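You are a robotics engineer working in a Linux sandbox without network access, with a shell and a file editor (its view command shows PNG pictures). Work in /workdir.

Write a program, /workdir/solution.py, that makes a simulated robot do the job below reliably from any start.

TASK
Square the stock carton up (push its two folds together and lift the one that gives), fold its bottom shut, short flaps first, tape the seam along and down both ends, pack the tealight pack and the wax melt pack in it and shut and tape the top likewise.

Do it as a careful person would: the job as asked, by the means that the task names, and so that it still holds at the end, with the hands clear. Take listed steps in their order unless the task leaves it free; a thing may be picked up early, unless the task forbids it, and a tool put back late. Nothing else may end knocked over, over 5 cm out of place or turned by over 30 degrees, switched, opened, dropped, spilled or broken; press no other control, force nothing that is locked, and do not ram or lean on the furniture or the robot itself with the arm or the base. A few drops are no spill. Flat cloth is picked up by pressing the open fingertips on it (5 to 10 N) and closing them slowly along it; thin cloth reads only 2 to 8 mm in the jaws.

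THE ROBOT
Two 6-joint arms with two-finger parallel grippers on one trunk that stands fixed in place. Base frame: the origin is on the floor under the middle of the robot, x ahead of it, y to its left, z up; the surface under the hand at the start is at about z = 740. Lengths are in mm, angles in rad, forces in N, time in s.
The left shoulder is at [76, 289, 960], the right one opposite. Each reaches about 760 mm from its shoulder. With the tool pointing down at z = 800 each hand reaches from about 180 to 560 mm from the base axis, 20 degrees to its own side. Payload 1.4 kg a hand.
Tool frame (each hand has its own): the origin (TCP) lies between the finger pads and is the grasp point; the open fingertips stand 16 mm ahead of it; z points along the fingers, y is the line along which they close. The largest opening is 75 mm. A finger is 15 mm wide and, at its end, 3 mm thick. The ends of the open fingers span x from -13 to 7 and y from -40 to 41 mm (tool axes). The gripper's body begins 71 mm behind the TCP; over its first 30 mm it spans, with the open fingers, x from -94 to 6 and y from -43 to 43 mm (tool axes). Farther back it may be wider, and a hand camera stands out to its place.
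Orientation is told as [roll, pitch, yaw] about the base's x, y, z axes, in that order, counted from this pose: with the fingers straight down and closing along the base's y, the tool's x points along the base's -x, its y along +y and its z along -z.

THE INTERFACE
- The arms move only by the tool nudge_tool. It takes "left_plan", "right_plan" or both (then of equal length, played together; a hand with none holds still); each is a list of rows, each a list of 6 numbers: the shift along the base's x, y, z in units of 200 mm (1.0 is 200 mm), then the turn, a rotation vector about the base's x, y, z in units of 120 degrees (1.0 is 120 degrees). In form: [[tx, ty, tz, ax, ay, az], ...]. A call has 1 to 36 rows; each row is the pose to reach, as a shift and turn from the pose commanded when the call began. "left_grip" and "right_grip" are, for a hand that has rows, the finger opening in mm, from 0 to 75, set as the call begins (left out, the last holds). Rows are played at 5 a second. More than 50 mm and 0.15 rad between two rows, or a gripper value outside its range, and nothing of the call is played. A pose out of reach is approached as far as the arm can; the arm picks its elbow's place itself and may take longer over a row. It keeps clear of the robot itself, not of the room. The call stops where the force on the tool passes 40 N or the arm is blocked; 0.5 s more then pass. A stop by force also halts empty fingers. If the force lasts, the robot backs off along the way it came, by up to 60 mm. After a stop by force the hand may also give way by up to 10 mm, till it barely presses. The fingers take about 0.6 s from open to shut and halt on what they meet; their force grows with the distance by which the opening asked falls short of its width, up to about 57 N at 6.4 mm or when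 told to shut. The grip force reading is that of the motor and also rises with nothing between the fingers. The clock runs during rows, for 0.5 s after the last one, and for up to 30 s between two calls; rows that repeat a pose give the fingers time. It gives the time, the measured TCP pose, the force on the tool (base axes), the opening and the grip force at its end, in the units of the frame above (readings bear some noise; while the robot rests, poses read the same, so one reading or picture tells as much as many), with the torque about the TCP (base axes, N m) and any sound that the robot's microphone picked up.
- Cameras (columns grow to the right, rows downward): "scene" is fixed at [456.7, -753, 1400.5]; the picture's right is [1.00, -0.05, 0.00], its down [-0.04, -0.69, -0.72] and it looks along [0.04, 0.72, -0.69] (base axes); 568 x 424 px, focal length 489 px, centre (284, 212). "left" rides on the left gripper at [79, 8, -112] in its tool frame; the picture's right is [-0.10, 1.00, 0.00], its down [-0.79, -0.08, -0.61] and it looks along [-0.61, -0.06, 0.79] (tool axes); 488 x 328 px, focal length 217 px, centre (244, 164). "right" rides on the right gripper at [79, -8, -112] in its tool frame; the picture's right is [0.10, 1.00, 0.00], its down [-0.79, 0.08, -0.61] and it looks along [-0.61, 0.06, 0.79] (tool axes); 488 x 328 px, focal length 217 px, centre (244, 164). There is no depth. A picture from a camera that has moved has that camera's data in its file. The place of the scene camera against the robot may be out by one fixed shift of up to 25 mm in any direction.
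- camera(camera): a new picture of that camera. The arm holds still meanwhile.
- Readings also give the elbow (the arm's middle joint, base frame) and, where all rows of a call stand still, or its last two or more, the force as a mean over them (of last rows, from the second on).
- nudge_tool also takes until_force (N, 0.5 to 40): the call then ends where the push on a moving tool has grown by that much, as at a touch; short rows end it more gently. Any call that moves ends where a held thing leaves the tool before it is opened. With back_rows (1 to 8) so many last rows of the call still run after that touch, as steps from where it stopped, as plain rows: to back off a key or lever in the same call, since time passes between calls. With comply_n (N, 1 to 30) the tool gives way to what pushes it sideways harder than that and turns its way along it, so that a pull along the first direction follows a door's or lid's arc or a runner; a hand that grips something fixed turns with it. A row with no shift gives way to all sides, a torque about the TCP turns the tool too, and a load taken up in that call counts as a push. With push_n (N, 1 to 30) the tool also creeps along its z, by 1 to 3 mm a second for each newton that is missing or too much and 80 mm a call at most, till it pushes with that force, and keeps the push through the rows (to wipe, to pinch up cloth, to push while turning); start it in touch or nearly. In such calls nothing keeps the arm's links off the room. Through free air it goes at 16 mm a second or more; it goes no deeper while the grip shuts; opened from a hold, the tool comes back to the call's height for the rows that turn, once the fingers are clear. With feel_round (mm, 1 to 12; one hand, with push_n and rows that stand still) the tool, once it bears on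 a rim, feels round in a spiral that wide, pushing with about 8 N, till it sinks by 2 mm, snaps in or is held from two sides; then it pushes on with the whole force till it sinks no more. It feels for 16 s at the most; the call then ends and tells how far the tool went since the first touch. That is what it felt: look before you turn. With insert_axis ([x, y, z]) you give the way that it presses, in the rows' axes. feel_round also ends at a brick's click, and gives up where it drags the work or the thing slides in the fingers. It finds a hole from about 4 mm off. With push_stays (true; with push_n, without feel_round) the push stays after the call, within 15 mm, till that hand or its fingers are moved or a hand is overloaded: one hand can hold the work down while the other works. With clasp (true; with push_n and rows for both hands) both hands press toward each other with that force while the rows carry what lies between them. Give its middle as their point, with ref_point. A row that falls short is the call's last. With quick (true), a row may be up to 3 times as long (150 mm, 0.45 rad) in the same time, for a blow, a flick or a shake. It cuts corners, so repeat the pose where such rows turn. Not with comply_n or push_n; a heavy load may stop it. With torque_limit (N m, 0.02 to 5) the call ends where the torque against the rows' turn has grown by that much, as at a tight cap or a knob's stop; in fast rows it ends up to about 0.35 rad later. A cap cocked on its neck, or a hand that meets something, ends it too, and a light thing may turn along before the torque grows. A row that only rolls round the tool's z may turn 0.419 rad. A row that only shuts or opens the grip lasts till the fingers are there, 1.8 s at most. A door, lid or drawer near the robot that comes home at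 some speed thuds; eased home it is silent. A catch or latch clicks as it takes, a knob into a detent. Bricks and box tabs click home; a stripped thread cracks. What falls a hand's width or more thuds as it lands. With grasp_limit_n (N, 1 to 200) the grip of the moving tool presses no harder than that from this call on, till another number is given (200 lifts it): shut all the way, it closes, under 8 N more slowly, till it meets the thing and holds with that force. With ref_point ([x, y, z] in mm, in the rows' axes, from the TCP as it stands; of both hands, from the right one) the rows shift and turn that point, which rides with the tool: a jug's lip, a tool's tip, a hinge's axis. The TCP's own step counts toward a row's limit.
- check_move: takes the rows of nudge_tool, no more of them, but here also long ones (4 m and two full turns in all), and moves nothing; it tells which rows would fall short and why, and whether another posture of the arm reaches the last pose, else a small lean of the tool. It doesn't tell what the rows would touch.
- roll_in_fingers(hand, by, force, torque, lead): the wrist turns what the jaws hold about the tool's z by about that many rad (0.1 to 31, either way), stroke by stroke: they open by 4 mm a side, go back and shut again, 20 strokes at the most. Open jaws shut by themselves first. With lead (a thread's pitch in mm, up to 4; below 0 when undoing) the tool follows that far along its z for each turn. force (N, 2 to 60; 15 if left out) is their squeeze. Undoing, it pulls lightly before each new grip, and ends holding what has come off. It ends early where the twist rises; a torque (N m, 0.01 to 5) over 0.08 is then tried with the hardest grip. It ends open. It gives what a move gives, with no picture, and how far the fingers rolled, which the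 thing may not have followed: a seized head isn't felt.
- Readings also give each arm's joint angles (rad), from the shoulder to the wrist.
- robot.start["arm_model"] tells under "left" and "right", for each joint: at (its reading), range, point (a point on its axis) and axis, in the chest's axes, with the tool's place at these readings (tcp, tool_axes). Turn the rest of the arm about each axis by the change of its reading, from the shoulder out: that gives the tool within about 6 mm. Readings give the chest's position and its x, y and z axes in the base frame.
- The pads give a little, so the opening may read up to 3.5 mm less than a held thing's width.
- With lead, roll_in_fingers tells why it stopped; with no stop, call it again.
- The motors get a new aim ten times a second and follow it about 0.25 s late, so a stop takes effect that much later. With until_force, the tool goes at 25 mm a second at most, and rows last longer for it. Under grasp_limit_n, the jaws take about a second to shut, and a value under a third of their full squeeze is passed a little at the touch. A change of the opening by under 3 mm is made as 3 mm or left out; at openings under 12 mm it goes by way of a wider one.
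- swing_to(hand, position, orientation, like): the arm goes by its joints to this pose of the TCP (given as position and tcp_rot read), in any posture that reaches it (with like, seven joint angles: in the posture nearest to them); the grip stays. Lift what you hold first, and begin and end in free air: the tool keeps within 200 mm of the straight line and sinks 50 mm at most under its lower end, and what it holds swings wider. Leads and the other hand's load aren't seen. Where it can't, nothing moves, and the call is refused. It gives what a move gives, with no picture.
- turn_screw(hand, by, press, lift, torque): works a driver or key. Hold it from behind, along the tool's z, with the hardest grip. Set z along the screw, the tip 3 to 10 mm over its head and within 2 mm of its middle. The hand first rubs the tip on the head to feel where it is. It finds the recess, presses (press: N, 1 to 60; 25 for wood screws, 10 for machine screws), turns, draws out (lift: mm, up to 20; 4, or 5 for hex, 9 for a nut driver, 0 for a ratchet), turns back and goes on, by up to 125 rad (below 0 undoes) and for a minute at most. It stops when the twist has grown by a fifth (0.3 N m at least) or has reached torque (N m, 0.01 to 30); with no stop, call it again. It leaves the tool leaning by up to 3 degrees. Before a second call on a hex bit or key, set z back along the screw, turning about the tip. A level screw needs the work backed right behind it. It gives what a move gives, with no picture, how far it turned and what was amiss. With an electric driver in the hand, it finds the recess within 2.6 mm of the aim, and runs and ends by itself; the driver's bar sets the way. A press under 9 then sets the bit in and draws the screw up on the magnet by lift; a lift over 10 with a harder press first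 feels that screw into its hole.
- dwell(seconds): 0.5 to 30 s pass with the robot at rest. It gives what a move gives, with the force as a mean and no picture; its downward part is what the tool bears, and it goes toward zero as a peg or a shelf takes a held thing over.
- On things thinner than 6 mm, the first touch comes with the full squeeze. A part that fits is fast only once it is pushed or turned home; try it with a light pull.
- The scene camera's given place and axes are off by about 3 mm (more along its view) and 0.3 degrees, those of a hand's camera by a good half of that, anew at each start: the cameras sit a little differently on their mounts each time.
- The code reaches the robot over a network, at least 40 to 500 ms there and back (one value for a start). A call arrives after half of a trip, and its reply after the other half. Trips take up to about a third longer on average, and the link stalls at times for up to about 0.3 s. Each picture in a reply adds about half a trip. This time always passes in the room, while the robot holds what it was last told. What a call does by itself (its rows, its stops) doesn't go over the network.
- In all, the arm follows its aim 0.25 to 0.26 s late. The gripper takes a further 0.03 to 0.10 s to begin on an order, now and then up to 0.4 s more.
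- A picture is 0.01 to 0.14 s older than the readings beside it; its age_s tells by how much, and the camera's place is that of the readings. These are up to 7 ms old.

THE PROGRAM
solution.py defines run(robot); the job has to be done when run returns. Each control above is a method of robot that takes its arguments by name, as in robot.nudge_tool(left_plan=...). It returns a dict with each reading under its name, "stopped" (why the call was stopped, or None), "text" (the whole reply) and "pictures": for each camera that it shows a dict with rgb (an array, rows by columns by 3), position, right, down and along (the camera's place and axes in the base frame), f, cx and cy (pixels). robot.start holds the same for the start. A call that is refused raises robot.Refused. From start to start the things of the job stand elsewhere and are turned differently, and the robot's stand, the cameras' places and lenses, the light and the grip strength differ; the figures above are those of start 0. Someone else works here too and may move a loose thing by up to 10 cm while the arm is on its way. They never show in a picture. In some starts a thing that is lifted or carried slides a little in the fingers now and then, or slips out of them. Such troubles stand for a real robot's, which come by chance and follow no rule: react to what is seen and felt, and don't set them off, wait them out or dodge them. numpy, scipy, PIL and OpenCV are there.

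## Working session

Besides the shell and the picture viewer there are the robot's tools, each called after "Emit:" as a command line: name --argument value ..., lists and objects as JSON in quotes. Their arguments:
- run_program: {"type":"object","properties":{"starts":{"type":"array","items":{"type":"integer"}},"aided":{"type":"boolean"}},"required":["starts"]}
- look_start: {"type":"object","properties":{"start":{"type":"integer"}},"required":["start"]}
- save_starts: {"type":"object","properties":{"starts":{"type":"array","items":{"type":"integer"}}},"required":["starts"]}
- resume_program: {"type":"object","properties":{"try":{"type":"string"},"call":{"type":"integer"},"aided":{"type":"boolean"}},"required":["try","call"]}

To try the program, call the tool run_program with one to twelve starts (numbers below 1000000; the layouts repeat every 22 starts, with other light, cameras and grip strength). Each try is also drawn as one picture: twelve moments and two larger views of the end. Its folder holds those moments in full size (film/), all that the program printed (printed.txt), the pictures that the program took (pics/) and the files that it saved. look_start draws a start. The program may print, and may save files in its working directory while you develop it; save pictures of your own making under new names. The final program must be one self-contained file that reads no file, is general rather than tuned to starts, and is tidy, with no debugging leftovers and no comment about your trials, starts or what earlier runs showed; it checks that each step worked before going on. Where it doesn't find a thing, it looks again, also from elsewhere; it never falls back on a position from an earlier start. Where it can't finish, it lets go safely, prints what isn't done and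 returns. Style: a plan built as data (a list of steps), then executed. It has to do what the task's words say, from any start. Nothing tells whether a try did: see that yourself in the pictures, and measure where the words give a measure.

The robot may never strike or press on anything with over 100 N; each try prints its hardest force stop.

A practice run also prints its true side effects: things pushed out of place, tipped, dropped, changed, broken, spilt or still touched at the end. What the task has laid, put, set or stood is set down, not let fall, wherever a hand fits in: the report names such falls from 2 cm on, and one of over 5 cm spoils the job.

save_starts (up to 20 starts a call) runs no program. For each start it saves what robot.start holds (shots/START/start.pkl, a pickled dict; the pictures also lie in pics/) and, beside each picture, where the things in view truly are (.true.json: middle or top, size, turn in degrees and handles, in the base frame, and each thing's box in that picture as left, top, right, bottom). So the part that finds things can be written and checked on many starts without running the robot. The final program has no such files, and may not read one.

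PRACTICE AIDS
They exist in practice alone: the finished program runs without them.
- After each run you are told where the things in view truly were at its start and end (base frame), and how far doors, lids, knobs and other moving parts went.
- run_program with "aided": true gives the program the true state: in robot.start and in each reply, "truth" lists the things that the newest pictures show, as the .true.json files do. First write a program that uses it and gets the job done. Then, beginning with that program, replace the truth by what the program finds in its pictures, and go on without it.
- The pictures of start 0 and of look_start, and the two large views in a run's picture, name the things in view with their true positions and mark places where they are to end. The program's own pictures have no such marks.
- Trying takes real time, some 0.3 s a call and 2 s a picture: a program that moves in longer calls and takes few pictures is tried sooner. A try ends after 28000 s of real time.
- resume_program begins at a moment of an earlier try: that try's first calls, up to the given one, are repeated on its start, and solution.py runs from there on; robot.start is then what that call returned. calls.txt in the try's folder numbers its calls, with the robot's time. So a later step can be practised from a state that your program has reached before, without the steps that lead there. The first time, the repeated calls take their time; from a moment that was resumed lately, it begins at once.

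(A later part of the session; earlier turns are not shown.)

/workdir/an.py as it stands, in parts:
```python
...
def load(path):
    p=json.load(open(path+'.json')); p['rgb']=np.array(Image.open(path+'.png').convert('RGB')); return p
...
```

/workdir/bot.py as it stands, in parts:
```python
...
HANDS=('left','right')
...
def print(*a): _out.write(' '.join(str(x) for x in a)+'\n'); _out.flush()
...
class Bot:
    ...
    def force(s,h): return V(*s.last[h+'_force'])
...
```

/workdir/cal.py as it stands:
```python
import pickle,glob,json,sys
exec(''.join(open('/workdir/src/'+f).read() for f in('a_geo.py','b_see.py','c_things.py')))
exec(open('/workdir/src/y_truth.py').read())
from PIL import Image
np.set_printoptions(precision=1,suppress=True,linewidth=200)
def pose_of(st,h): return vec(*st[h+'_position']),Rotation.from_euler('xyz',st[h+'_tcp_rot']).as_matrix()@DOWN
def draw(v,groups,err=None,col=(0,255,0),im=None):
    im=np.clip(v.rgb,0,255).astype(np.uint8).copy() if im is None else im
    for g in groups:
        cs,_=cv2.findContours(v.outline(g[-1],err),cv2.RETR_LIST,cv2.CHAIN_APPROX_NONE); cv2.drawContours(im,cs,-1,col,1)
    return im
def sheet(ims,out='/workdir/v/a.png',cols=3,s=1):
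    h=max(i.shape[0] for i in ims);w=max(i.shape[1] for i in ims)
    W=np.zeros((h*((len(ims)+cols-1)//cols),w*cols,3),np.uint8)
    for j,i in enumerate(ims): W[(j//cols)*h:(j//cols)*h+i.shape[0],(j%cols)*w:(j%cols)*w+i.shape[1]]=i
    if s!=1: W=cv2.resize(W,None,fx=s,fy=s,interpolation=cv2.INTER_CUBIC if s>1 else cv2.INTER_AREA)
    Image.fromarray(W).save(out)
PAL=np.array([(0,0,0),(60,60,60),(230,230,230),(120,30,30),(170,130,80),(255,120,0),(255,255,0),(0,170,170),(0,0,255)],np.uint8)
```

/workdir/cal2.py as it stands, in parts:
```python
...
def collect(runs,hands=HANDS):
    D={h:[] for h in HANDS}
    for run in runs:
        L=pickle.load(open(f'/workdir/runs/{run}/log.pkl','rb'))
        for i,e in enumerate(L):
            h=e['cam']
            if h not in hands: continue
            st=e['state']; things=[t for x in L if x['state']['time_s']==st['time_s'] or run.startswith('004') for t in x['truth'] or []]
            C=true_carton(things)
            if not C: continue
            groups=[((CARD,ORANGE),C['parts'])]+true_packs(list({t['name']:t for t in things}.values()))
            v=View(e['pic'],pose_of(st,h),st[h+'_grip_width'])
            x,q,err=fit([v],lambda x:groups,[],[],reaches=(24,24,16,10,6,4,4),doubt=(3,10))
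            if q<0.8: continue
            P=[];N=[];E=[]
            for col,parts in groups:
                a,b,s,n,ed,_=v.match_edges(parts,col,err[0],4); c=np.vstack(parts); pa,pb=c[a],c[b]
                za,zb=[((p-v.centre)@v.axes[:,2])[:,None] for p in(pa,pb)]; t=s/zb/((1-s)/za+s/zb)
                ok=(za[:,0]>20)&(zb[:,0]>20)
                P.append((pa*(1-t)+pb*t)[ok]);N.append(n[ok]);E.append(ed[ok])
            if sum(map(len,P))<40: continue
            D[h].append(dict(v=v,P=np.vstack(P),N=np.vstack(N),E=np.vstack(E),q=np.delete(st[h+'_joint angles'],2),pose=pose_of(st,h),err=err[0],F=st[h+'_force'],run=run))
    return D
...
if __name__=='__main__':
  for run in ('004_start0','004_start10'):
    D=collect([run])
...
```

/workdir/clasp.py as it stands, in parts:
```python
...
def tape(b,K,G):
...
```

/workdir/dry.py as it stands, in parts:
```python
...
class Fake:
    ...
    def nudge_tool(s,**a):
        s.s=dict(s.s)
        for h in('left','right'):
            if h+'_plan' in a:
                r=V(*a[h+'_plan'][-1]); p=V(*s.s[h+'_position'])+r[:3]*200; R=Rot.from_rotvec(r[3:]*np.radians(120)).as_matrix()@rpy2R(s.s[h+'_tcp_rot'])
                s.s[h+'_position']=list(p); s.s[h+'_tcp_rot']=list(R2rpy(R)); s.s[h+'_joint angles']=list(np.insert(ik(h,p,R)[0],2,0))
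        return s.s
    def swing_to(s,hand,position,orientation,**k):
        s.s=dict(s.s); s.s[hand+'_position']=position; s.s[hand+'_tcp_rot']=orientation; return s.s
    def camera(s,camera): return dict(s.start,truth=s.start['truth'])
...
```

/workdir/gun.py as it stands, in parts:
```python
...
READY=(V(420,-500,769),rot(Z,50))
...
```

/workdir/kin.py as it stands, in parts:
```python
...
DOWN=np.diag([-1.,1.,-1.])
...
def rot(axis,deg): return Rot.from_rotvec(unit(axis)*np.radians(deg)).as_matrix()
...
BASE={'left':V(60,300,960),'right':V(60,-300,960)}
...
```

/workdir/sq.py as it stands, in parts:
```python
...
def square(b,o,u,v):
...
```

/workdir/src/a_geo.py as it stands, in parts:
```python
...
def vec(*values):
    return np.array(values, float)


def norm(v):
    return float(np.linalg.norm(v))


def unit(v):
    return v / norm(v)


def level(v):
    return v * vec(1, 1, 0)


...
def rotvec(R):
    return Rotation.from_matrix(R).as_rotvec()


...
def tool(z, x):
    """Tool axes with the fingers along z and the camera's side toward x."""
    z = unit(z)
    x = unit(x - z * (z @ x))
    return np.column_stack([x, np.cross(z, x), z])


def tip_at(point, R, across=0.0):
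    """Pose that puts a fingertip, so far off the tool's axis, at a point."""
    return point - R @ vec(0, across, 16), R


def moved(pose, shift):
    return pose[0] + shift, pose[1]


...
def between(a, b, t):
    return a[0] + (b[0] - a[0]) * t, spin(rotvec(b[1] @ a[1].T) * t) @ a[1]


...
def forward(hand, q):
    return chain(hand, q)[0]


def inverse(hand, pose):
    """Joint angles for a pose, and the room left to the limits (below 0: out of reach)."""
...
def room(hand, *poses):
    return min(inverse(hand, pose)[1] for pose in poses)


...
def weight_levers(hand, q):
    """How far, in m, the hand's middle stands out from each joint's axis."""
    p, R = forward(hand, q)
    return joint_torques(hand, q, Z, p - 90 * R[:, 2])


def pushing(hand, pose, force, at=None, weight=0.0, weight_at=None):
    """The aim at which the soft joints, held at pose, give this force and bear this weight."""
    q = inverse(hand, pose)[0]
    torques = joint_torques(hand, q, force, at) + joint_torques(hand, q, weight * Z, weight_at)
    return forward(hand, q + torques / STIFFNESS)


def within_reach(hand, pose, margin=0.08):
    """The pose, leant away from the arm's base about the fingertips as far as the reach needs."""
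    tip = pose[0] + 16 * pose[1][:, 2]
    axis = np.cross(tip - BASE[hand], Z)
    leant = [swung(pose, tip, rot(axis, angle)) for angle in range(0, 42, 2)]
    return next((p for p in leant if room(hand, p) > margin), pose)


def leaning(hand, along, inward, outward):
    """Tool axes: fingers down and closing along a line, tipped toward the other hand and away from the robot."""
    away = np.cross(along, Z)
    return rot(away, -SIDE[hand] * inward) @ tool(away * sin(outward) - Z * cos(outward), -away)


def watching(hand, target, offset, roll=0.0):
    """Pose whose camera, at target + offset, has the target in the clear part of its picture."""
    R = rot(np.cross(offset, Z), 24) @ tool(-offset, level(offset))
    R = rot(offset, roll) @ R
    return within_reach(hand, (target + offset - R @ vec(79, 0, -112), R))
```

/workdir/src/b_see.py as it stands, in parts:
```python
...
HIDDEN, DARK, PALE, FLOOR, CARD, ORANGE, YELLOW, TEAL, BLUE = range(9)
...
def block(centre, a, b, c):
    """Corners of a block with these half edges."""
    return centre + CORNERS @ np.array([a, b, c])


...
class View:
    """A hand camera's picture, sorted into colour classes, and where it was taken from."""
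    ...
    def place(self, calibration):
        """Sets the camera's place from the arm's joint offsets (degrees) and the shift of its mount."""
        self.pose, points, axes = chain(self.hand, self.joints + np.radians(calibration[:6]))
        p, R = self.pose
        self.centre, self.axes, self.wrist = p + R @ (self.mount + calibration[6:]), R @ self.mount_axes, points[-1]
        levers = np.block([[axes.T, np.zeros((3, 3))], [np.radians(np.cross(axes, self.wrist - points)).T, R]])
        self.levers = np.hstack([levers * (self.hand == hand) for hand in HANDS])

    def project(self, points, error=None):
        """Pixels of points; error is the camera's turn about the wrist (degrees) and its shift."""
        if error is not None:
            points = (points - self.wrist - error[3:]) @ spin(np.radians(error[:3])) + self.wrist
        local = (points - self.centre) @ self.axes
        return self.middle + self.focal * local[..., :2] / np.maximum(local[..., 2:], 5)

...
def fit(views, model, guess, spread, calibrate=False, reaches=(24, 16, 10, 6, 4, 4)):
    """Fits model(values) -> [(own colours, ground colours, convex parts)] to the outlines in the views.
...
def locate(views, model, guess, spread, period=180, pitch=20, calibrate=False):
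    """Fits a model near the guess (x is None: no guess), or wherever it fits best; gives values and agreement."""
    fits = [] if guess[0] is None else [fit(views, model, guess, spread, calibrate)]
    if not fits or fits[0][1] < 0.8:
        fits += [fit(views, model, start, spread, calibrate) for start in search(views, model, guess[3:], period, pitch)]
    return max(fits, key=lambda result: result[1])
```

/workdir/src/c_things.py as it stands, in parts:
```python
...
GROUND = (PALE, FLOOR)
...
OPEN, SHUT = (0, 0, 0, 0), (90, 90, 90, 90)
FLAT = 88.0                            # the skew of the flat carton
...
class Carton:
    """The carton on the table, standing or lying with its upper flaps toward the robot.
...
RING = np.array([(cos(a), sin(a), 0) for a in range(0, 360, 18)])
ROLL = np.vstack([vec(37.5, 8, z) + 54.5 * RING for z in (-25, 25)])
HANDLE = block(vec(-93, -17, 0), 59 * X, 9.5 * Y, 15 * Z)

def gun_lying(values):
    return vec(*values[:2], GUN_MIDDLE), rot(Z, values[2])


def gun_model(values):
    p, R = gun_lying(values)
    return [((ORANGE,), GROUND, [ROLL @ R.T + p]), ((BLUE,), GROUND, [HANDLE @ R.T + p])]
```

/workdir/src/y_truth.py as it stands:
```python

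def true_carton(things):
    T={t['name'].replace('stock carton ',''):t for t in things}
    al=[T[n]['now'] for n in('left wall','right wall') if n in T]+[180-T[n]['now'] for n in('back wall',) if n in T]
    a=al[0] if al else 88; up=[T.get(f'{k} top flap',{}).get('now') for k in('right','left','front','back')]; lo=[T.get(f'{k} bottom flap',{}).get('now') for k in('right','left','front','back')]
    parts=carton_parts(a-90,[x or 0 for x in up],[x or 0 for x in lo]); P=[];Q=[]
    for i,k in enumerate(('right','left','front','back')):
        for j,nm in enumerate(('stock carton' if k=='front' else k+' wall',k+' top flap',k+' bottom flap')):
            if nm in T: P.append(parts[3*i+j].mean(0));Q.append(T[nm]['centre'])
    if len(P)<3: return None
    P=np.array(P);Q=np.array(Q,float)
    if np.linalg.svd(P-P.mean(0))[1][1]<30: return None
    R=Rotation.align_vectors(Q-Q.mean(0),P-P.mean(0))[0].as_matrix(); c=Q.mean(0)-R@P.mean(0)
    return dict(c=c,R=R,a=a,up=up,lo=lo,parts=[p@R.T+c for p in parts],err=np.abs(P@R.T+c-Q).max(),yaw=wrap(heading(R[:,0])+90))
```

```bash
cd /workdir; cat > tab2.py <<'E'
from cal import *
for i in range(22):
    T={}
    for c in ('scene','left','right'):
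        for t in json.load(open(f'shots/{i}/pics/000_{c}.true.json'))['things']: T[t['name']]=t
    s=pickle.load(open(f'shots/{i}/start.pkl','rb'))
    C=true_carton(list(T.values()))
    f=lambda n: '%4.0f %4.0f %4.0f'%(*T[n]['centre'][:2],T[n]['yaw']) if n in T else '   -    -    -'
    print('%2d'%i,'box','%4.0f %4.0f %4.0f'%(*C['c'][:2],C['yaw']) if C else '   -    -    -','| tea',f('tealight pack'),'| wax',f('wax melt pack'),'| gun',f('blue tape gun'),'| L %3.0f %4.0f R %3.0f %4.0f'%(*s['left_position'][:2],*s['right_position'][:2]), [n for n in T if not any(k in n for k in('carton','pack','gun'))])
E
python3 tab2.py
```

```text
 0 box  498 -225    8 | tea  432  136 -108 | wax  639   92  118 | gun  502 -491   10 | L 320   89 R 351 -179 []
 1 box  473 -285    8 | tea  445   49  107 | wax  568   13  178 | gun  502 -591   10 | L 300  403 R 211 -509 []
 2 box  536 -194   31 | tea  393  104  -40 | wax  697  109 -178 | gun  502 -541   10 | L 280  440 R 355 -229 []
 3 box  424 -110   13 | tea  532  343  118 | wax  650   89  -68 | gun  502 -441   10 | L 303  552 R 314 -108 []
 4 box  505 -214    3 | tea  589  176 -163 | wax  741  151   85 | gun    -    -    - | L 274  449 R 251 -474 []
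 5 box  530 -233    3 | tea  493  261   87 | wax  638   84  -38 | gun    -    -    - | L 318  108 R 357 -171 []
 6 box  503 -252   -9 | tea  497  168  -83 | wax  463   28 -127 | gun  552 -591   10 | L 286  428 R 235 -493 []
 7 box  505 -191  -11 | tea  391  160    0 | wax  543   82  -11 | gun  502 -541   10 | L 274  451 R 311 -539 []
 8 box  414 -263    7 | tea  505   80 -163 | wax  364   87  104 | gun  452 -541   10 | L 294  410 R 317 -234 []
 9 box  473 -150    0 | tea  422  255   95 | wax  617  223 -167 | gun  502 -491   10 | L 311  542 R 274 -448 []
10 box  513 -279   12 | tea  418  133   67 | wax  519   56  108 | gun    -    -    - | L 294  415 R 338 -201 []
11 box  504 -231  -23 | tea  363  115   99 | wax  600   87  -24 | gun    -    -    - | L 317  110 R 341 -251 []
12 box  498  -48   -2 | tea  516  253  102 | wax  708  231 -140 | gun    -    -    - | L 368  264 R 324  -82 []
13 box  476 -220  -33 | tea  496   52  -30 | wax  493  261  -14 | gun    -    -    - | L 344  500 R 299 -146 []
14 box  502 -235  -17 | tea  582   51  149 | wax  739  185   57 | gun  552 -541   10 | L 280  440 R 243 -484 []
15 box  362 -246    5 | tea  408  130 -120 | wax  608  167  -15 | gun    -    -    - | L 288  430 R 293 -159 []
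16 box  455 -123   13 | tea  560  274 -148 | wax  542  145  109 | gun    -    -    - | L 307  542 R 254 -103 []
17 box  418 -193  -27 | tea  345   75 -157 | wax  528  133  154 | gun  452 -591   10 | L 276  444 R 330 -216 []
18 box  485  -86  106 | tea  451  261 -166 | wax  483  146   62 | gun    -    -    - | L 271  455 R 306 -129 []
19 box  479 -308   21 | tea  506  135  -25 | wax  581    7 -163 | gun  502 -641   10 | L 300  399 R 209 -510 []
20 box  525 -194   10 | tea  459  174  -77 | wax  617  169  140 | gun    -    -    - | L 270  453 R 351 -179 []
21 box  511 -294   12 | tea  457   21 -123 | wax  620  131  -55 | gun  502 -591   10 | L 295  410 R 348 -286 []
```

View /workdir/start0/pics/000_scene.png

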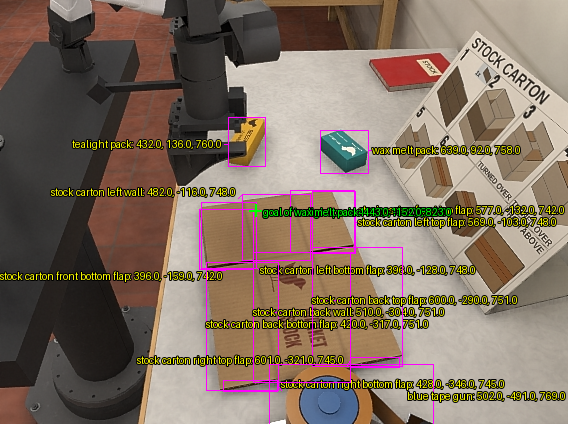

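```bash
cd /workdir; cat > /tmp/c2.py <<'E'
import sys; sys.path.insert(0,'/workdir')
from cal import *
ims=[]
for run in ('004_start0','004_start10'):
    L=pickle.load(open(f'/workdir/runs/{run}/log.pkl','rb'))
    things=[t for e in L for t in e['truth']]; C=true_carton(things); T={t['name']:t for t in things}
    allv=[View(e['cam'],e['pic'],pose_of(e['state'],e['cam']),e['state'][e['cam']+'_grip_width'],np.zeros(9)) for e in L if e['cam']!='scene']
    views=allv[::3]
    flat=Carton([0,0,0,FLAT,0,0,0,0],False,OPEN)
    x,q=locate(views,flat.model,[None,0,0,FLAT,0,0,0,0],vec(30,30,15,1,1,1,1,1),calibrate=True)
    for v in allv: v.place(x[8:].reshape(2,9)[HANDS.index(v.hand)])
    g=T['blue tape gun']; val=[*g['centre'][:2],g['yaw']]
    vs=sorted(allv,key=lambda v:-(v.classes==BLUE).sum())[:3]
    for v in vs:
        c=v.project(vec(*g['centre'])).astype(int); x0=int(np.clip(c[0]-110,0,488-220)); y0=int(np.clip(c[1]-80,0,328-160))
        ims.append(draw(v,gun_model(val))[y0:y0+160,x0:x0+220]); ims.append(PAL[v.classes][y0:y0+160,x0:x0+220])
sheet(ims,cols=4,s=1.6)
E
python3 /tmp/c2.py
```

```text
(no output)
```

View /workdir/v/a.png

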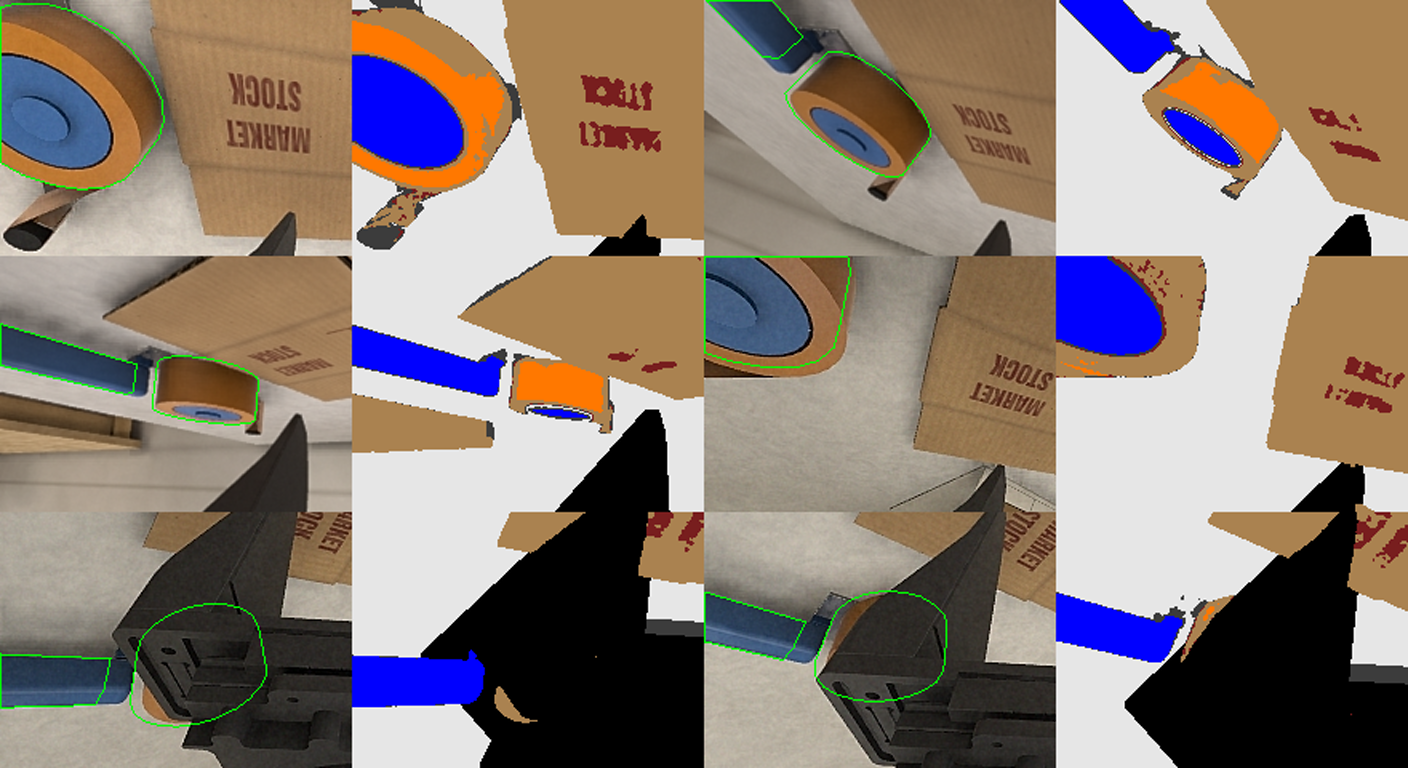

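```bash
cd /workdir; cat > /tmp/c3.py <<'E'
import sys; sys.path.insert(0,'/workdir')
from cal import *
for run in ('004_start0','004_start10'):
    L=pickle.load(open(f'/workdir/runs/{run}/log.pkl','rb'))
    things=[t for e in L for t in e['truth']]; C=true_carton(things); T={t['name']:t for t in things}
    allv=[View(e['cam'],e['pic'],pose_of(e['state'],e['cam']),e['state'][e['cam']+'_grip_width'],np.zeros(9)) for e in L if e['cam']!='scene']
    flat=Carton([0,0,0,FLAT,0,0,0,0],False,OPEN)
    x,q=locate(allv,flat.model,[*C['c'][:2],C['yaw'],FLAT,0,0,0,0],vec(.5,.5,.3,1,1,1,1,1),calibrate=True)
    for v in allv: v.place(x[8:].reshape(2,9)[HANDS.index(v.hand)])
    g=T['blue tape gun']; p,R=gun_lying([*g['centre'][:2],g['yaw']])
    def gm(x):
        roll=np.vstack([vec(x[0],x[1],z)+x[2]*RING for z in x[3:5]]); h=block(vec((x[5]+x[6])/2,x[7],x[9]),(x[6]-x[5])/2*X,x[8]*Y,x[10]*Z)
        core=vec(x[0],x[1],x[12])+x[11]*RING
        return [((ORANGE,CARD),GROUND,[roll@R.T+p]),((BLUE,),GROUND,[h@R.T+p]),((BLUE,),(ORANGE,CARD),[core@R.T+p])]
    print(fit(allv,gm,vec(37.5,8,54.5,-25,25,-152,-22,-17,9.5,0,15,37,25),np.ones(13)*4))
E
python3 /tmp/c3.py
```

```text
(array([  37.3,    9.2,   53.1,  -25.9,   24.1, -151.3,  -21.9,  -18. ,    9.4,   -0.6,   14.9,   37.1,   23.7]), np.float64(0.7883817427385892))
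(array([  36.2,   10.9,   52.8,  -26.7,   24.5, -152. ,  -22.6,  -17.4,    9.9,   -1.2,   14.6,   37.1,   23.7]), np.float64(0.8311688311688312))
```

```bash
cd /workdir; python3 - <<'E'
import re
s=open('src/c_things.py').read()
s=s.replace('''ROLL = np.vstack([vec(37.5, 8, z) + 54.5 * RING for z in (-25, 25)])
HANDLE = block(vec(-93, -17, 0), 59 * X, 9.5 * Y, 15 * Z)''','''ROLL = np.vstack([vec(37, 9.5, z) + 53 * RING for z in (-26, 24.5)])
CORE = vec(37, 9.5, 24) + 37 * RING
HANDLE = block(vec(-87, -17.5, 0), 65 * X, 9.5 * Y, 15 * Z)''')
s=s.replace('''    return [((ORANGE,), GROUND, [ROLL @ R.T + p]), ((BLUE,), GROUND, [HANDLE @ R.T + p])]''','''    return [((BLUE,), GROUND, [HANDLE @ R.T + p]), ((BLUE,), (ORANGE, CARD), [CORE @ R.T + p]),
            ((ORANGE, CARD), GROUND, [ROLL @ R.T + p])]''')
open('src/c_things.py','w').write(s)
E
sed -i '/def gm/,$d' /tmp/c1.py; python3 /tmp/c1.py 2>&1 | grep array; cat runs/*/out.txt | grep -E '^\[stopped|^     >' | sed 's/t=.*//; s/[0-9]\+/N/g' | cut -c1-200 | sort | uniq -c | sort -rn | head -20; cat coll.py dry.py; grep -l swing_to runs/*/solution.py
```

```text
(array([ 505.3, -493.3,   10.5]), np.float64(0.7426470588235294)) [502.0, -491.0, 769.0] 10.0
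(array([ 508.2, -584.2,   11.6]), np.float64(0.9055374592833876)) [502.0, -591.0, 769.0] 10.0
      9      > stops so far: N, the hardest at N N
      6      > the left forearm leant on something, up to N N
      4      > right hand out of reach, approached as far as the arm can: row N (row N: the arm would meet the other arm; short by N.N mm and N.N rad)
      4      > left hand out of reach, approached as far as the arm can: row N (row N: joint N at its end (N is at the shoulder); short by N.N mm and N.N rad)
      3 [stopped stopped in row N (left hand): the held thing left the tool; the commanded pose is now the measured one] 
      2 [stopped stopped in row N (right hand): the held thing left the tool; the commanded pose is now the measured one] 
      2      > the right forearm leant on something, up to N N
      2      > right hand out of reach, approached as far as the arm can: row N (row N: joint N at its end (N is at the shoulder); short by N.N mm and N.N rad)
      2      > heard: rip
      1 [stopped stopped in row N (right hand): the arm was blocked; the commanded pose is now the measured one] 
      1 [stopped stopped in row N (left hand): the force on the tool passed its limit at N N (the readings are from after the stop); the commanded pose is now the measured one] 
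      1      > stopped in row N (left hand): the force on the tool passed its limit at N N (the readings are from after the stop); the commanded pose is now the measured one
      1      > right hand out of reach, approached as far as the arm can: row N (row N: the arm would meet the robot's body; short by N.N mm and N.N rad)
      1      > left hand out of reach, approached as far as the arm can: row N (row N: the arm would meet the robot's body; short by N.N mm and N.N rad)
      1      > heard: thud
      1      > heard: snap
from kin import *
def sind(a): return np.sin(np.radians(a))
def cosd(a): return np.cos(np.radians(a))
def seg(a,b,n): return np.linspace(V(*a),V(*b),n)
def parts(h,pose,w):
    p,R=pose; P={}
    poly=[(5,16),(-7,16),(-30,-18),(-55,-45),(-92,-65),(-92,-78),(7,-78),(5,16)]
    e=np.vstack([seg(a,b,8) for a,b in zip(poly,poly[1:])]); th=np.interp(e[:,1],[-70,16],[26,3])
    for nm,s in(('f+',1),('f-',-1)):
        q=np.vstack([np.c_[e[:,0],s*(w/2+k*th),e[:,1]] for k in(0,1)]); P[nm]=(q[q[:,2]<0]@R.T+p,0); P['t'+nm[1]]=(q[q[:,2]>=0]@R.T+p,0)
    P['body']=(np.array([(x,y,z) for x in np.linspace(-94,6,6) for y in np.linspace(-43,43,7) for z in(-71,-86,-101)])@R.T+p,0)
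    cy=8*-SGN[h]
    P['rod']=(seg((-20,0,-115),(85,cy,-118),15)@R.T+p,6); P['cam']=(V(85,cy,-118)[None]@R.T+p,17)
    P['wrist']=(seg((-44,0,-110),(-44,0,-166),4)@R.T+p,32)
    _,_,J,_=fk(h,ik(h,p,R)[0],True); P['motor']=(seg(J[3],J[4],4),38); P['forearm']=(seg(J[2],J[3],14),28)
    return P
def plates(K,fl,low=131):
    """upper flaps: fl=(left,right,near,far) angles"""
    c,n,f=K; B={}
    for nm,o,t,half,hh,a in(('L',n*110,f,77,47,fl[0]),('R',-n*110,f,77,47,fl[1]),('N',-f*80,n,109,51,fl[2]),('F',f*80,n,109,51,fl[3])):
        m=unit(o); d=cosd(a)*Z-sind(a)*m; e=cosd(a)*m+sind(a)*Z
        B[nm]=(c+o+hh*Z+40*d+1.75*e,np.column_stack([d,t,e]),V(40,half,1.75))
        B[nm.lower()]=(c+o+1.75*m+(hh-low)/2*Z,np.column_stack([Z,t,m]),V((hh+low)/2,half+5,1.75))
    return B
def dist(P,B,lim=25):
    o={}
    for a,(q,r) in P.items():
        for k,(c,R,s) in B.items():
            d=np.abs((q-c)@R)-s; d=(np.linalg.norm(np.maximum(d,0),axis=1)+np.minimum(d.max(1),0)).min()-r
            if d<lim: o[a+':'+k]=int(round(d))
    return o
def report(tag,h,pose,w,K,fl,low=131): print(tag,'m %.2f'%ik(h,*pose)[1],dist(parts(h,pose,w),plates(K,fl,low)))
def apart(A,B):
    return min((np.linalg.norm(q[:,None]-p[None],axis=2).min()-r-s,a,b) for a,(q,r) in A.items() for b,(p,s) in B.items())
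import sys,os,pickle,json,runpy,glob
from kin import *
class Fake:
    DRY=1
    class Refused(Exception): pass
    def __init__(s,i):
        if i.isdigit():
            s.start=pickle.load(open(f'/workdir/shots/{int(i)%22}/start.pkl','rb'))
            s.start['truth']=[t for c in ('scene','left','right') for t in json.load(open(f'/workdir/shots/{int(i)%22}/pics/000_{c}.true.json'))['things']]
        else:
            log=pickle.load(open(i+'/log.pkl','rb')); k=int(sys.argv[2]) if len(sys.argv)>2 else -1
            s.start=dict(log[k]['state'],truth=[t for e in log[:k]+[log[k]] for t in e['truth']],text='',pictures={c:log[k]['pic'] for c in('scene','left','right')})
        s.s=dict(s.start)
    def nudge_tool(s,**a):
        s.s=dict(s.s)
        for h in('left','right'):
            if h+'_plan' in a:
                r=V(*a[h+'_plan'][-1]); p=V(*s.s[h+'_position'])+r[:3]*200; R=Rot.from_rotvec(r[3:]*np.radians(120)).as_matrix()@rpy2R(s.s[h+'_tcp_rot'])
                s.s[h+'_position']=list(p); s.s[h+'_tcp_rot']=list(R2rpy(R)); s.s[h+'_joint angles']=list(np.insert(ik(h,p,R)[0],2,0))
        return s.s
    def swing_to(s,hand,position,orientation,**k):
        s.s=dict(s.s); s.s[hand+'_position']=position; s.s[hand+'_tcp_rot']=orientation; return s.s
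    def camera(s,camera): return dict(s.start,truth=s.start['truth'])
    def dwell(s,seconds): return s.s
os.makedirs('/tmp/dry',exist_ok=True); f=Fake(sys.argv[1]); os.chdir('/tmp/dry')
try: runpy.run_path('/workdir/solution.py')['run'](f)
finally:
    for l in open('out.txt'):
        if '!!' in l: print(l.rstrip())
print('dry ok')
```

```bash
cd /workdir; tail -12 runs/045_start9/solution.py; cat runs/045_start9/out.txt | cut -c1-150 | head -70; grep -l "leant on" runs/*/out.txt; grep -A8 "^def run" runs/048_start9/solution.py runs/049_start9/solution.py | cut -d- -f2-
```

```text
    T.go((150,-52,22,0,0)); T.go((175,-20,22,0,0),(175,30,22,0,0)); box(b,['scene','left'])
def run(robot):
    b=Bot(robot,'034_start9')
    K=frame(*box(b)[:2]); turn(b,K,(475,-75),55)
    K=frame(*box(b)[:2]); G=(0,V(-55,-17,-7)); dry=K[1][0]>-0.3
    if dry: K=(V(475,-75,871),)+axes(57); print('!! dry')
    gun_move(b,(V(502,-491,769),rot(Z,10)),READY)
    take_gun(b,G); hold_down(b,K)
    if not dry: K=frame(*box(b)[:2])
    b.save()
    tape(b,K,G)
    b.save()
resume 126.9 127.4
  box (461,-85,871) u (-2,-100,-0) v (-0,0,-100) a 88.1 n 11 err 1.1 bb=47 fb=47 lb=89 rb=95
[near] t=131.9 | L (461,43,893) e(3,-1,-0) F(1,1,1) w0 | R (454,-214,900) e(2,-1,7) F(2,-0,2) w0
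[clasp] t=133.6 | L (459,36,895) e(9,36,-20) F(-2,10,-0) w0 | R (453,-206,900) e(10,-33,-6) F(0,-11,3) w0
[turn] t=137.6 | L (379,-2,893) e(-37,25,-44) F(-2,2,-1) w0 | R (571,-149,897) e(42,-30,10) F(-1,-4,0) w0
[let go] t=139.8 | L (356,8,893) e(-2,-1,-1) F(4,-3,-1) w0 | R (583,-168,895) e(1,-1,7) F(-9,2,-0) w0
  box (472,-79,871) u (85,-52,-0) v (-0,0,-100) a 87.6 n 11 err 1.5 bb=47 fb=47 lb=89 rb=95
[at gun] t=147.3 | R (451,-518,769) e(0,-1,7) F(1,0,2) w60
[shut] t=149.1 | R (451,-518,767) e(0,-1,5) F(2,-0,4) w22
[lift] t=150.5 | R (435,-514,793) e(-16,3,-9) F(-0,-0,-8) w22
[set] t=153.1 | R (394,-555,767) e(-3,-2,5) F(0,-0,4) w22
 settled gun {'right': '(0,1,-0)'}
[shut] t=168.6 | R (397,-551,761) e(-0,1,6) F(-0,-0,2) w22
[lift] t=170.0 | R (392,-559,846) e(-6,-6,-6) F(-1,0,-6) w22
[held] t=179.9 | L (395,-27,927) e(56,-52,82) F(-2,1,19) w45
  box (472,-80,870) u (85,-52,-0) v (-0,0,-100) a 87.6 n 10 err 1.2 bb=87 fb=90 lb=90 rb=95
  box (472,-80,870) u (85,-52,-0) v (-0,0,-100) a 87.6 n 10 err 1.2 bb=87 fb=90 lb=90 rb=95
  to (-95, 45, -5, 0, 0) at (-94,4,48) -6 off (-1,-3,-2) F (-10,6,-0) 
  to (-95, 25, -5, 0, 0) at (-94,1,26) -6 off (-2,-4,-3) F (-8,5,-1) 
  to (-95, 12, -5, 0, -1.8) at (-92,-1,9) -6 off (-4,-3,-3) F (0,0,-1) 
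  to (-145, -52, -8, 0, 0) at (-147,0,-53) -9 off (-2,-4,-2) F (3,-0,-2) 
  to (-125.5, -52, -8, 5.5, 0) at (-119,-3,-52) -10 off (-2,-1,-3) F (-8,2,-2) rip
  to (-125.5, -30, -8, 5.5, 0) at (-122,0,-31) -10 off (-2,-1,-2) F (-6,-1,-7) 
  to (-125.5, -8, -8, 5.5, 0) at (-120,1,-9) -10 off (-2,-2,-1) F (-5,-2,-8) rip
  to (-108, 13, -3, 0, 0) at (-111,1,16) -4 off (0,-3,-1) F (-8,5,-1) 
  to (-106, 12, 0, 0, -7) at (-102,-7,9) -2 off (-3,2,-1) F (-5,2,3) 
  to (-80, 12, 4, 0, -7) at (-84,-1,9) 3 off (-0,3,-1) F (-6,2,5) 
  to (-50, 12, 12, 0, -7) at (-52,3,11) 11 off (1,1,-1) F (-3,0,2) rip, rip
  to (-15, 12, 20, 0, -7) at (-15,1,11) 19 off (1,0,-1) F (-4,3,5) rip
     tip (68,-1,-6) F (1,-1,16) w 21.8 [[478.0, -86.0, 1086.0]]
     tip (69,3,34) F (1,-0,-3) w 21.8 [[478.0, -86.0, 1086.0]]
[aside] t=217.8 | L (479,-6,962) e(1,-0,4) F(-4,2,1) w0
     tip (19,55,32) F (4,-0,1) w 21.8 [[478.0, -86.0, 1086.0]]
     tip (19,55,7) F (1,1,7) w 21.8 [[478.0, -85.0, 1086.0]]
[side] t=222.0 | L (478,-5,932) e(28,-25,100) F(-0,2,20) w0
     tip (20,55,2) F (1,1,20) w 21.8 [[478.0, -85.0, 1086.0]]
  to (25, 12, 30, 0, -7) at (21,0,13) 30 off (4,0,-1) F (-2,3,4) rip
     tip (20,55,2) F (2,2,19) w 21.8 [[423.0, -52.0, 1084.0]]
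  to (65, 12, 40, 0, -7) at (65,-0,14) 40 off (3,0,-1) F (-3,4,4) rip
     tip (20,55,2) F (1,1,19) w 21.8 [[365.0, -16.0, 1077.0]]
  to (85, 12, 45, 0, -7) at (85,-1,14) 44 off (3,1,-1) F (-2,0,4) rip
     tip (20,55,2) F (1,0,19) w 21.8 [[338.0, 0.0, 1073.0]]
  to (102, 12, 49, 0, -7) at (98,0,15) 49 off (6,1,-1) F (-0,-2,3) rip
     tip (20,55,2) F (2,1,20) w 21.8 [[318.0, 14.0, 1067.0]]
  to (128, -4, 49, 0, 0) at (132,4,2) 49 off (6,-2,-6) F (-1,-1,0) 
     tip (20,55,2) F (0,1,18) w 21.8 [[289.0, 36.0, 1051.0]]
  to (125.5, -8, 49, -5, 0) at (116,-6,-4) 51 off (6,2,-9) F (6,-1,-4) rip
     tip (20,55,2) F (2,1,20) w 21.8 [[293.0, 26.0, 1043.0]]
  to (125.5, -30, 49, -5, 0) at (117,-2,-29) 51 off (6,3,-10) F (4,-4,-1) rip
     tip (20,55,2) F (1,0,19) w 21.8 [[296.0, 30.0, 1018.0]]
  to (125.5, -52, 49, -5, 0) at (117,1,-50) 51 off (6,3,-11) F (6,-0,-1) rip
     tip (20,55,2) F (1,1,19) w 21.8 [[297.0, 31.0, 997.0]]
  to (125.5, -52, 40, -4, 0) at (118,0,-56) 41 off (6,2,-8) F (4,-0,-9) snap
  to (125.5, -52, 31, -4, 0) at (121,8,-48) 33 off (6,-4,-11) F (5,-1,-6) 
  to (125.5, -52, 22, -4, 0) at (124,11,-40) 24 off (6,-13,-20) F (6,1,-7) 
  to (150, -52, 22, 0, 0) at (156,-9,-67) 21 off (6,-6,-20) F (-1,5,-2) 
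  to (175, 30, 22, 0, 0) at (183,-2,14) 21 off (6,-4,-20) F (-0,0,-7) 
  box (468,-73,870) u (88,-48,-0) v (0,0,-100) a 87.6 n 9 err 1.3 bb=90 fb=90 lb=90
runs/032_start9/out.txt
runs/048_start9/out.txt
runs/049_start9/out.txt
runs/048_start9/solution.py:def run(robot):
    b=Bot(robot,'047_start9')
    c,R,a=box(b); n=unit(R[:,0]*V(1,1,0)); n*=np.sign(n[1])
    pinch_roll(b,c,n,55,V(405,30,0),spread=35)
    b.go(right=b.arc('right',(V(380,-260,1000),DOWN)),left=b.arc('left',(V(400,250,980),DOWN)))
    K=frame(*box(b)[:2]); b.save()
    if K[0][0]>480: K=(V(405,30,795),Y,X)
    stage(b,'wax melt pack',25,(420,370)); b.look('left')
    if b.T['wax melt pack']['centre'][0]>500: b.T['wax melt pack'].update(centre=[420,370,758],yaw=0)
-
runs/049_start9/solution.py:def run(robot):
    b=Bot(robot,'047_start9')
    c,R,a=box(b); n=unit(R[:,0]*V(1,1,0)); n*=np.sign(n[1])
    b.go(**{h:b.arc(h,up(b.cmd[h],70),(V(370,-100-SGN[h]*170,985),tool(V(1,0,-1.2),x=-Z))) for h in HANDS},tag='clear'); box(b)
    pinch_roll(b,c,n,55,V(405,30,0),spread=35)
    b.go(right=b.arc('right',(V(380,-260,1000),DOWN)),left=b.arc('left',(V(400,250,980),DOWN)))
    K=frame(*box(b)[:2]); b.save()
    if 'DRY' in dir(robot): K=(V(405,30,795),Y,X)
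    elif K[0][0]>450: return
```

```bash
cd /workdir; cat > src/d_arms.py <<'E'


# ---------------------------------------------------------------- moving

FRICTION = vec(4.7, 1.0, 7.9, 6.4, 8.1, 6.8)   # mrad by which each joint trails its aim,
LOAD_FRICTION = vec(0, 30, 12.6, 46, 7, 0)     # and more for each m of lever
SAG = vec(0, -1.3, 12.4, -13.5, 0, 0)
MOST_ROWS, LONGEST_ROW, WIDEST_ROW = 36, 48.0, 0.14


class Trouble(Exception):
    """Something is not as the step needs it."""


def require(condition, complaint):
    if not condition:
        raise Trouble(complaint)


def each(make, *args, **options):
    return {hand: make(hand, *args, **options) for hand in HANDS}


def gap_between(a, b, step, turn):
    """How many rows of this length (mm) and turn (rad) lie between two poses."""
    return max(norm(a[0] - b[0]) / step, norm(rotvec(a[1] @ b[1].T)) / turn)


def filled(keys, step, turn):
    """Rows through these keys, each a pose for every hand that moves; the first key is left out."""
    rows = []
    for a, b in zip(keys, keys[1:]):
        n = max(1, int(np.ceil(max(gap_between(a[hand], b[hand], step, turn) for hand in a))))
        rows += [{hand: between(a[hand], b[hand], k / n) for hand in a} for k in range(1, n + 1)]
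    return rows


class Arms:
    """Moves the hands to true poses, making up for the joints' offsets and friction."""

    def __init__(self, robot):
        self.robot, self.reply, self.heard = robot, robot.start, ""
        self.calibration = {hand: np.zeros(9) for hand in HANDS}
        self.slack = {hand: np.zeros(6) for hand in HANDS}
        self.sent, self.aim = each(self.reading), each(self.reading)
        self.adrift = set(HANDS)

    def reading(self, hand):
        turn = Rotation.from_euler("xyz", self.reply[f"{hand}_tcp_rot"])
        return vec(*self.reply[f"{hand}_position"]), turn.as_matrix() @ DOWN

    def pose(self, hand):
        return forward(hand, inverse(hand, self.reading(hand))[0] + np.radians(self.calibration[hand][:6]))

    def tip(self, hand):
        p, R = self.pose(hand)
        return p + 16 * R[:, 2]

    def opening(self, hand):
        return self.reply[f"{hand}_grip_width"]

    def squeeze(self, hand):
        return self.reply[f"{hand}_grip_force"]

    def order(self, hand, pose):
        """What to ask of the arm so that it comes from its last aim to this one."""
        q = inverse(hand, pose)[0]
        self.slack[hand] = np.clip(self.slack[hand] + (q - inverse(hand, self.aim[hand])[0]) / 0.012, -1, 1)
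        self.aim[hand] = pose
        levers = weight_levers(hand, q)
        q += (self.slack[hand] * (FRICTION + LOAD_FRICTION * abs(levers)) + SAG * levers) / 1000
        q = np.clip(q - np.radians(self.calibration[hand][:6]), LIMITS[:, 0] + 0.01, LIMITS[:, 1] - 0.01)
        q[2] = max(q[2], ELBOW_BEND + 0.1)
        return forward(hand, q)

    def go(self, paths, step=30, turn=0.10, grip=None, hold=0, brushing=False, **options):
        """Moves hands straight through a pose or a list of poses each, in step with each other.

        With brushing, the fingers may slip off what they touch.
        """
        paths = {hand: path if isinstance(path, list) else [path] for hand, path in paths.items()}
        keys = [{hand: path[min(k, len(path) - 1)] for hand, path in paths.items()}
                for k in range(max(map(len, paths.values())))]
        rows = filled([{hand: self.aim[hand] for hand in paths}] + keys, step, turn) + keys[-1:] * hold
        orders = [{hand: self.order(hand, pose) for hand, pose in row.items()} for row in rows]
        orders = filled([{hand: self.sent[hand] for hand in paths}] + orders, LONGEST_ROW, WIDEST_ROW)
        if grip is not None:
            options.update({f"{hand}_grip": float(grip[hand] if isinstance(grip, dict) else grip) for hand in paths})
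        for first in range(0, len(orders), MOST_ROWS):
            stop = self.play(orders[first:first + MOST_ROWS], options)
            if stop and brushing and "left the tool" in stop:
                return self.go(keys[-1], step, turn, hold=hold, brushing=True, **options)
            require(not stop, stop)

    def play(self, orders, options):
        """One call of the robot; gives why it stopped, if it did."""
        plans = {f"{hand}_plan": [[*map(float, (row[hand][0] - p) / 200),
                                   *map(float, np.degrees(rotvec(row[hand][1] @ R.T)) / 120)] for row in orders]
                 for hand, (p, R) in self.sent.items() if hand in orders[0]}
        self.reply = self.robot.nudge_tool(**plans, **options)
        self.heard += " ".join(line for line in self.reply["text"].splitlines() if line.startswith("heard"))
        self.sent.update(orders[-1])
        stop = self.reply["stopped"] or ("a pose was out of reach" if "out of reach" in self.reply["text"] else None)
        if stop:
            for hand in orders[0]:
                self.sent[hand], self.aim[hand] = self.reading(hand), self.pose(hand)
                self.adrift.add(hand)
        return stop

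    def travel(self, paths, **options):
        """Like go, but on the curves that the joints make from pose to pose."""
        def curve(hand, path):
            qs = [inverse(hand, pose)[0] for pose in [self.aim[hand]] + (path if isinstance(path, list) else [path])]
            return [forward(hand, a + (b - a) * k / pieces) for a, b in zip(qs, qs[1:]) for k in range(1, pieces + 1)]

        pieces = 5
        self.go({hand: curve(hand, path) for hand, path in paths.items()}, **{"step": 40, "turn": 0.12, **options})

    def grip(self, hands, opening, force=200, hold=3):
        self.go({hand: self.aim[hand] for hand in hands}, grip=opening, hold=hold, grasp_limit_n=force, brushing=True)

    def settle(self, hand, pose):
        """Takes out what is left between a hand in free air and a pose."""
        for _ in range(2):
            p, R = self.pose(hand)
            if norm(pose[0] - p) > 2.5:
                self.go({hand: (self.aim[hand][0] + pose[0] - p, pose[1] @ R.T @ self.aim[hand][1])}, hold=1)

    def regain(self):
        """After a stop, the pose from which rows count is only roughly known; in free air this fixes it anew."""
        for hand in sorted(self.adrift):
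            p, R = self.sent[hand]
            self.reply = self.robot.swing_to(hand=hand, position=p.tolist(), like=self.reply[f"{hand}_joint angles"],
                                             orientation=Rotation.from_matrix(R @ DOWN).as_euler("xyz").tolist())
        self.adrift.clear()

    def look(self, *hands):
        return [View(hand, self.robot.camera(camera=hand)["pictures"][hand], self.reading(hand), self.opening(hand),
                     self.calibration[hand]) for hand in hands]
E
```

```text
(no output)
```

```bash
cd /workdir; cat > src/e_poses.py <<'E'


# ---------------------------------------------------------------- where the hands go

END_WALL = HALF_LONG + CARD_THICK
SIDE_WALL = HALF_WIDE + CARD_THICK
TOP_WALL = LONG_HINGE + CARD_THICK
FLAP_REACH = LONG_HINGE + FLAP


def raised(pose, height):
    return moved(pose, height * Z)


def lookout(hand, target, offset):
    """A pose from which to watch a target; the offset is that of the left hand."""
    return watching(hand, target, vec(*offset[:3]) * vec(1, SIDE[hand], 1), SIDE[hand] * offset[3])


def pressing(hand, point, force=0.0):
    """Shut fingertips on something that lies flat."""
    out = unit(level(point - BASE[hand]))
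    pose = within_reach(hand, tip_at(point, tool(out * sin(22) - Z * cos(22), -out)), 0.15)
    return pushing(hand, pose, -force * Z)


def on_flap(carton, outward, angle, radius, gap):
    """A point off the outer face of the standing carton's upper flap on that side, and the face's normal."""
    is_long = abs(outward @ carton.away) > 0.5
    hinge = HALF_WIDE * outward + LONG_HINGE * Z if is_long else HALF_LONG * outward + SHORT_HINGE * Z
    normal, run = cos(angle) * outward + sin(angle) * Z, cos(angle) * Z - sin(angle) * outward
    return carton.centre + hinge + radius * run + (CARD_THICK + gap) * normal, normal


def at_short_flap(hand, carton, angle, force=0.0, gap=0.0, opening=75, radius=None, inward=None):
    """The open hand's inner finger on the short flap of its side; the other finger stays outside the wall."""
    angles = (20, 45, 70, 90, 120, 160)
    radius = radius or np.interp(angle, angles, (66, 63, 58, 55, 55, 48))
    inward = inward or np.interp(angle, angles, (35, 28, 22, 20, 18, 10))
    point, normal = on_flap(carton, SIDE[hand] * carton.along, angle, radius, gap)
    pose = tip_at(point - 10 * carton.away, leaning(hand, carton.along, inward, 22), -SIDE[hand] * opening / 2)
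    return pushing(hand, pose, -force * normal)


def at_long_flap(hand, carton, angle, force=0.0, gap=0.0, radius=None, outward=15):
    """Shut fingertips on a long flap: the far one falls to the hand on whose side the carton stands."""
    far_hand = LEFT if carton.centre[1] > 20 else RIGHT
    side = 1 if hand == far_hand else -1
    point, normal = on_flap(carton, side * carton.away, angle, radius or np.interp(angle, (45, 90), (64, 52)), gap)
    R = leaning(hand, carton.along, 40, outward if hand == far_hand else 30)
    return pushing(hand, tip_at(point + SIDE[far_hand] * 15 * carton.along, R), -force * normal)


def clasping(hand, middle, yaw, force=0.0, gap=0.0, outward=22.0, lift=0.0):
    """Shut fingertips on the carton's end walls, to both sides of a point."""
    along = rot(Z, yaw) @ Y
    R = leaning(hand, along, 32, outward + (0.65 if hand == RIGHT else -0.5) * yaw) @ rot(Z, 0.4 * yaw * (hand == LEFT))
    pose = tip_at(middle + SIDE[hand] * (END_WALL + 2 + gap) * along, R)
    return pushing(hand, pose, lift * Z - SIDE[hand] * force * along)


def over_seam(carton, along, height, force=0.0, push=0.0):
    """The open left hand astride the seam, a finger on each long flap."""
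    pose = tip_at(carton.top + along * carton.along + height * Z, tool(-Z - carton.along, carton.along))
    return pushing(LEFT, pose, push * carton.along - force * Z)


def beside_seam(carton, along, height, force=0.0, push=0.0, aside=55):
    """The shut left hand on the far long flap, clear of the gun's way."""
    toward = -carton.along * cos(54) - carton.away * sin(54)
    R = tool(toward * sin(62) - Z * cos(62), -Z) @ rot(Z, -85)
    pose = tip_at(carton.top + along * carton.along + aside * carton.away + height * Z, R)
    return pushing(LEFT, pose, push * carton.along - force * (Z + 0.1 * carton.away))


def holding_pack(point, axis, lean):
    """The hand across a pack, its camera toward axis and its fingers leaning away from that."""
    return point, tool(-Z * cos(lean) - axis * sin(lean), axis)


def pack_grasp(pack, height):
    """The most upright grasp of a pack that the left arm reaches, as (point, axis, lean), or None."""
    for lean, ahead in [(0, 0), (10, 0), (20, 0), (30, 0), (30, 12), (38, 12), (44, 18)]:
        for axis in sorted((pack.axis, -pack.axis), key=lambda axis: axis @ (pack.centre - BASE[LEFT])):
            point = level(pack.centre + ahead * axis) + height * Z
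            pose = holding_pack(point, axis, lean)
            if room(LEFT, pose, raised(pose, 60)) > 0.1:
                return point, axis, lean
    return None


def holding_gun(gun, lean=0):
    """The hand on the gun's handle: leaning, to shift it, or upright with the camera over the roll, to tape."""
    p, R = gun
    return p + R @ GUN_GRIP, tool(sin(lean) * R[:, 0] - cos(lean) * R[:, 2], R[:, 0] * (-1 if lean else 1))


def bearing_gun(gun, lean=0, force=np.zeros(3)):
    """The aim that holds the gun there and presses its roller on with a force."""
    p, R = gun
    return pushing(RIGHT, holding_gun(gun, lean), force, p + R @ ROLLER, GUN_WEIGHT, p + R @ GUN_MASS)


def gun_standing(roller, along, lean):
    """The gun on its roller, its handle up and leaning the way that it travels."""
    x, y = -cos(lean) * Z - sin(lean) * along, sin(lean) * Z - cos(lean) * along
    R = np.column_stack([x, y, np.cross(x, y)])
    return roller - R @ ROLLER, R


def gun_in_hand(pose):
    grip = holding_gun((np.zeros(3), np.eye(3)))
    R = pose[1] @ grip[1].T
    return pose[0] - R @ grip[0], R
E
```

```text
(no output)
```

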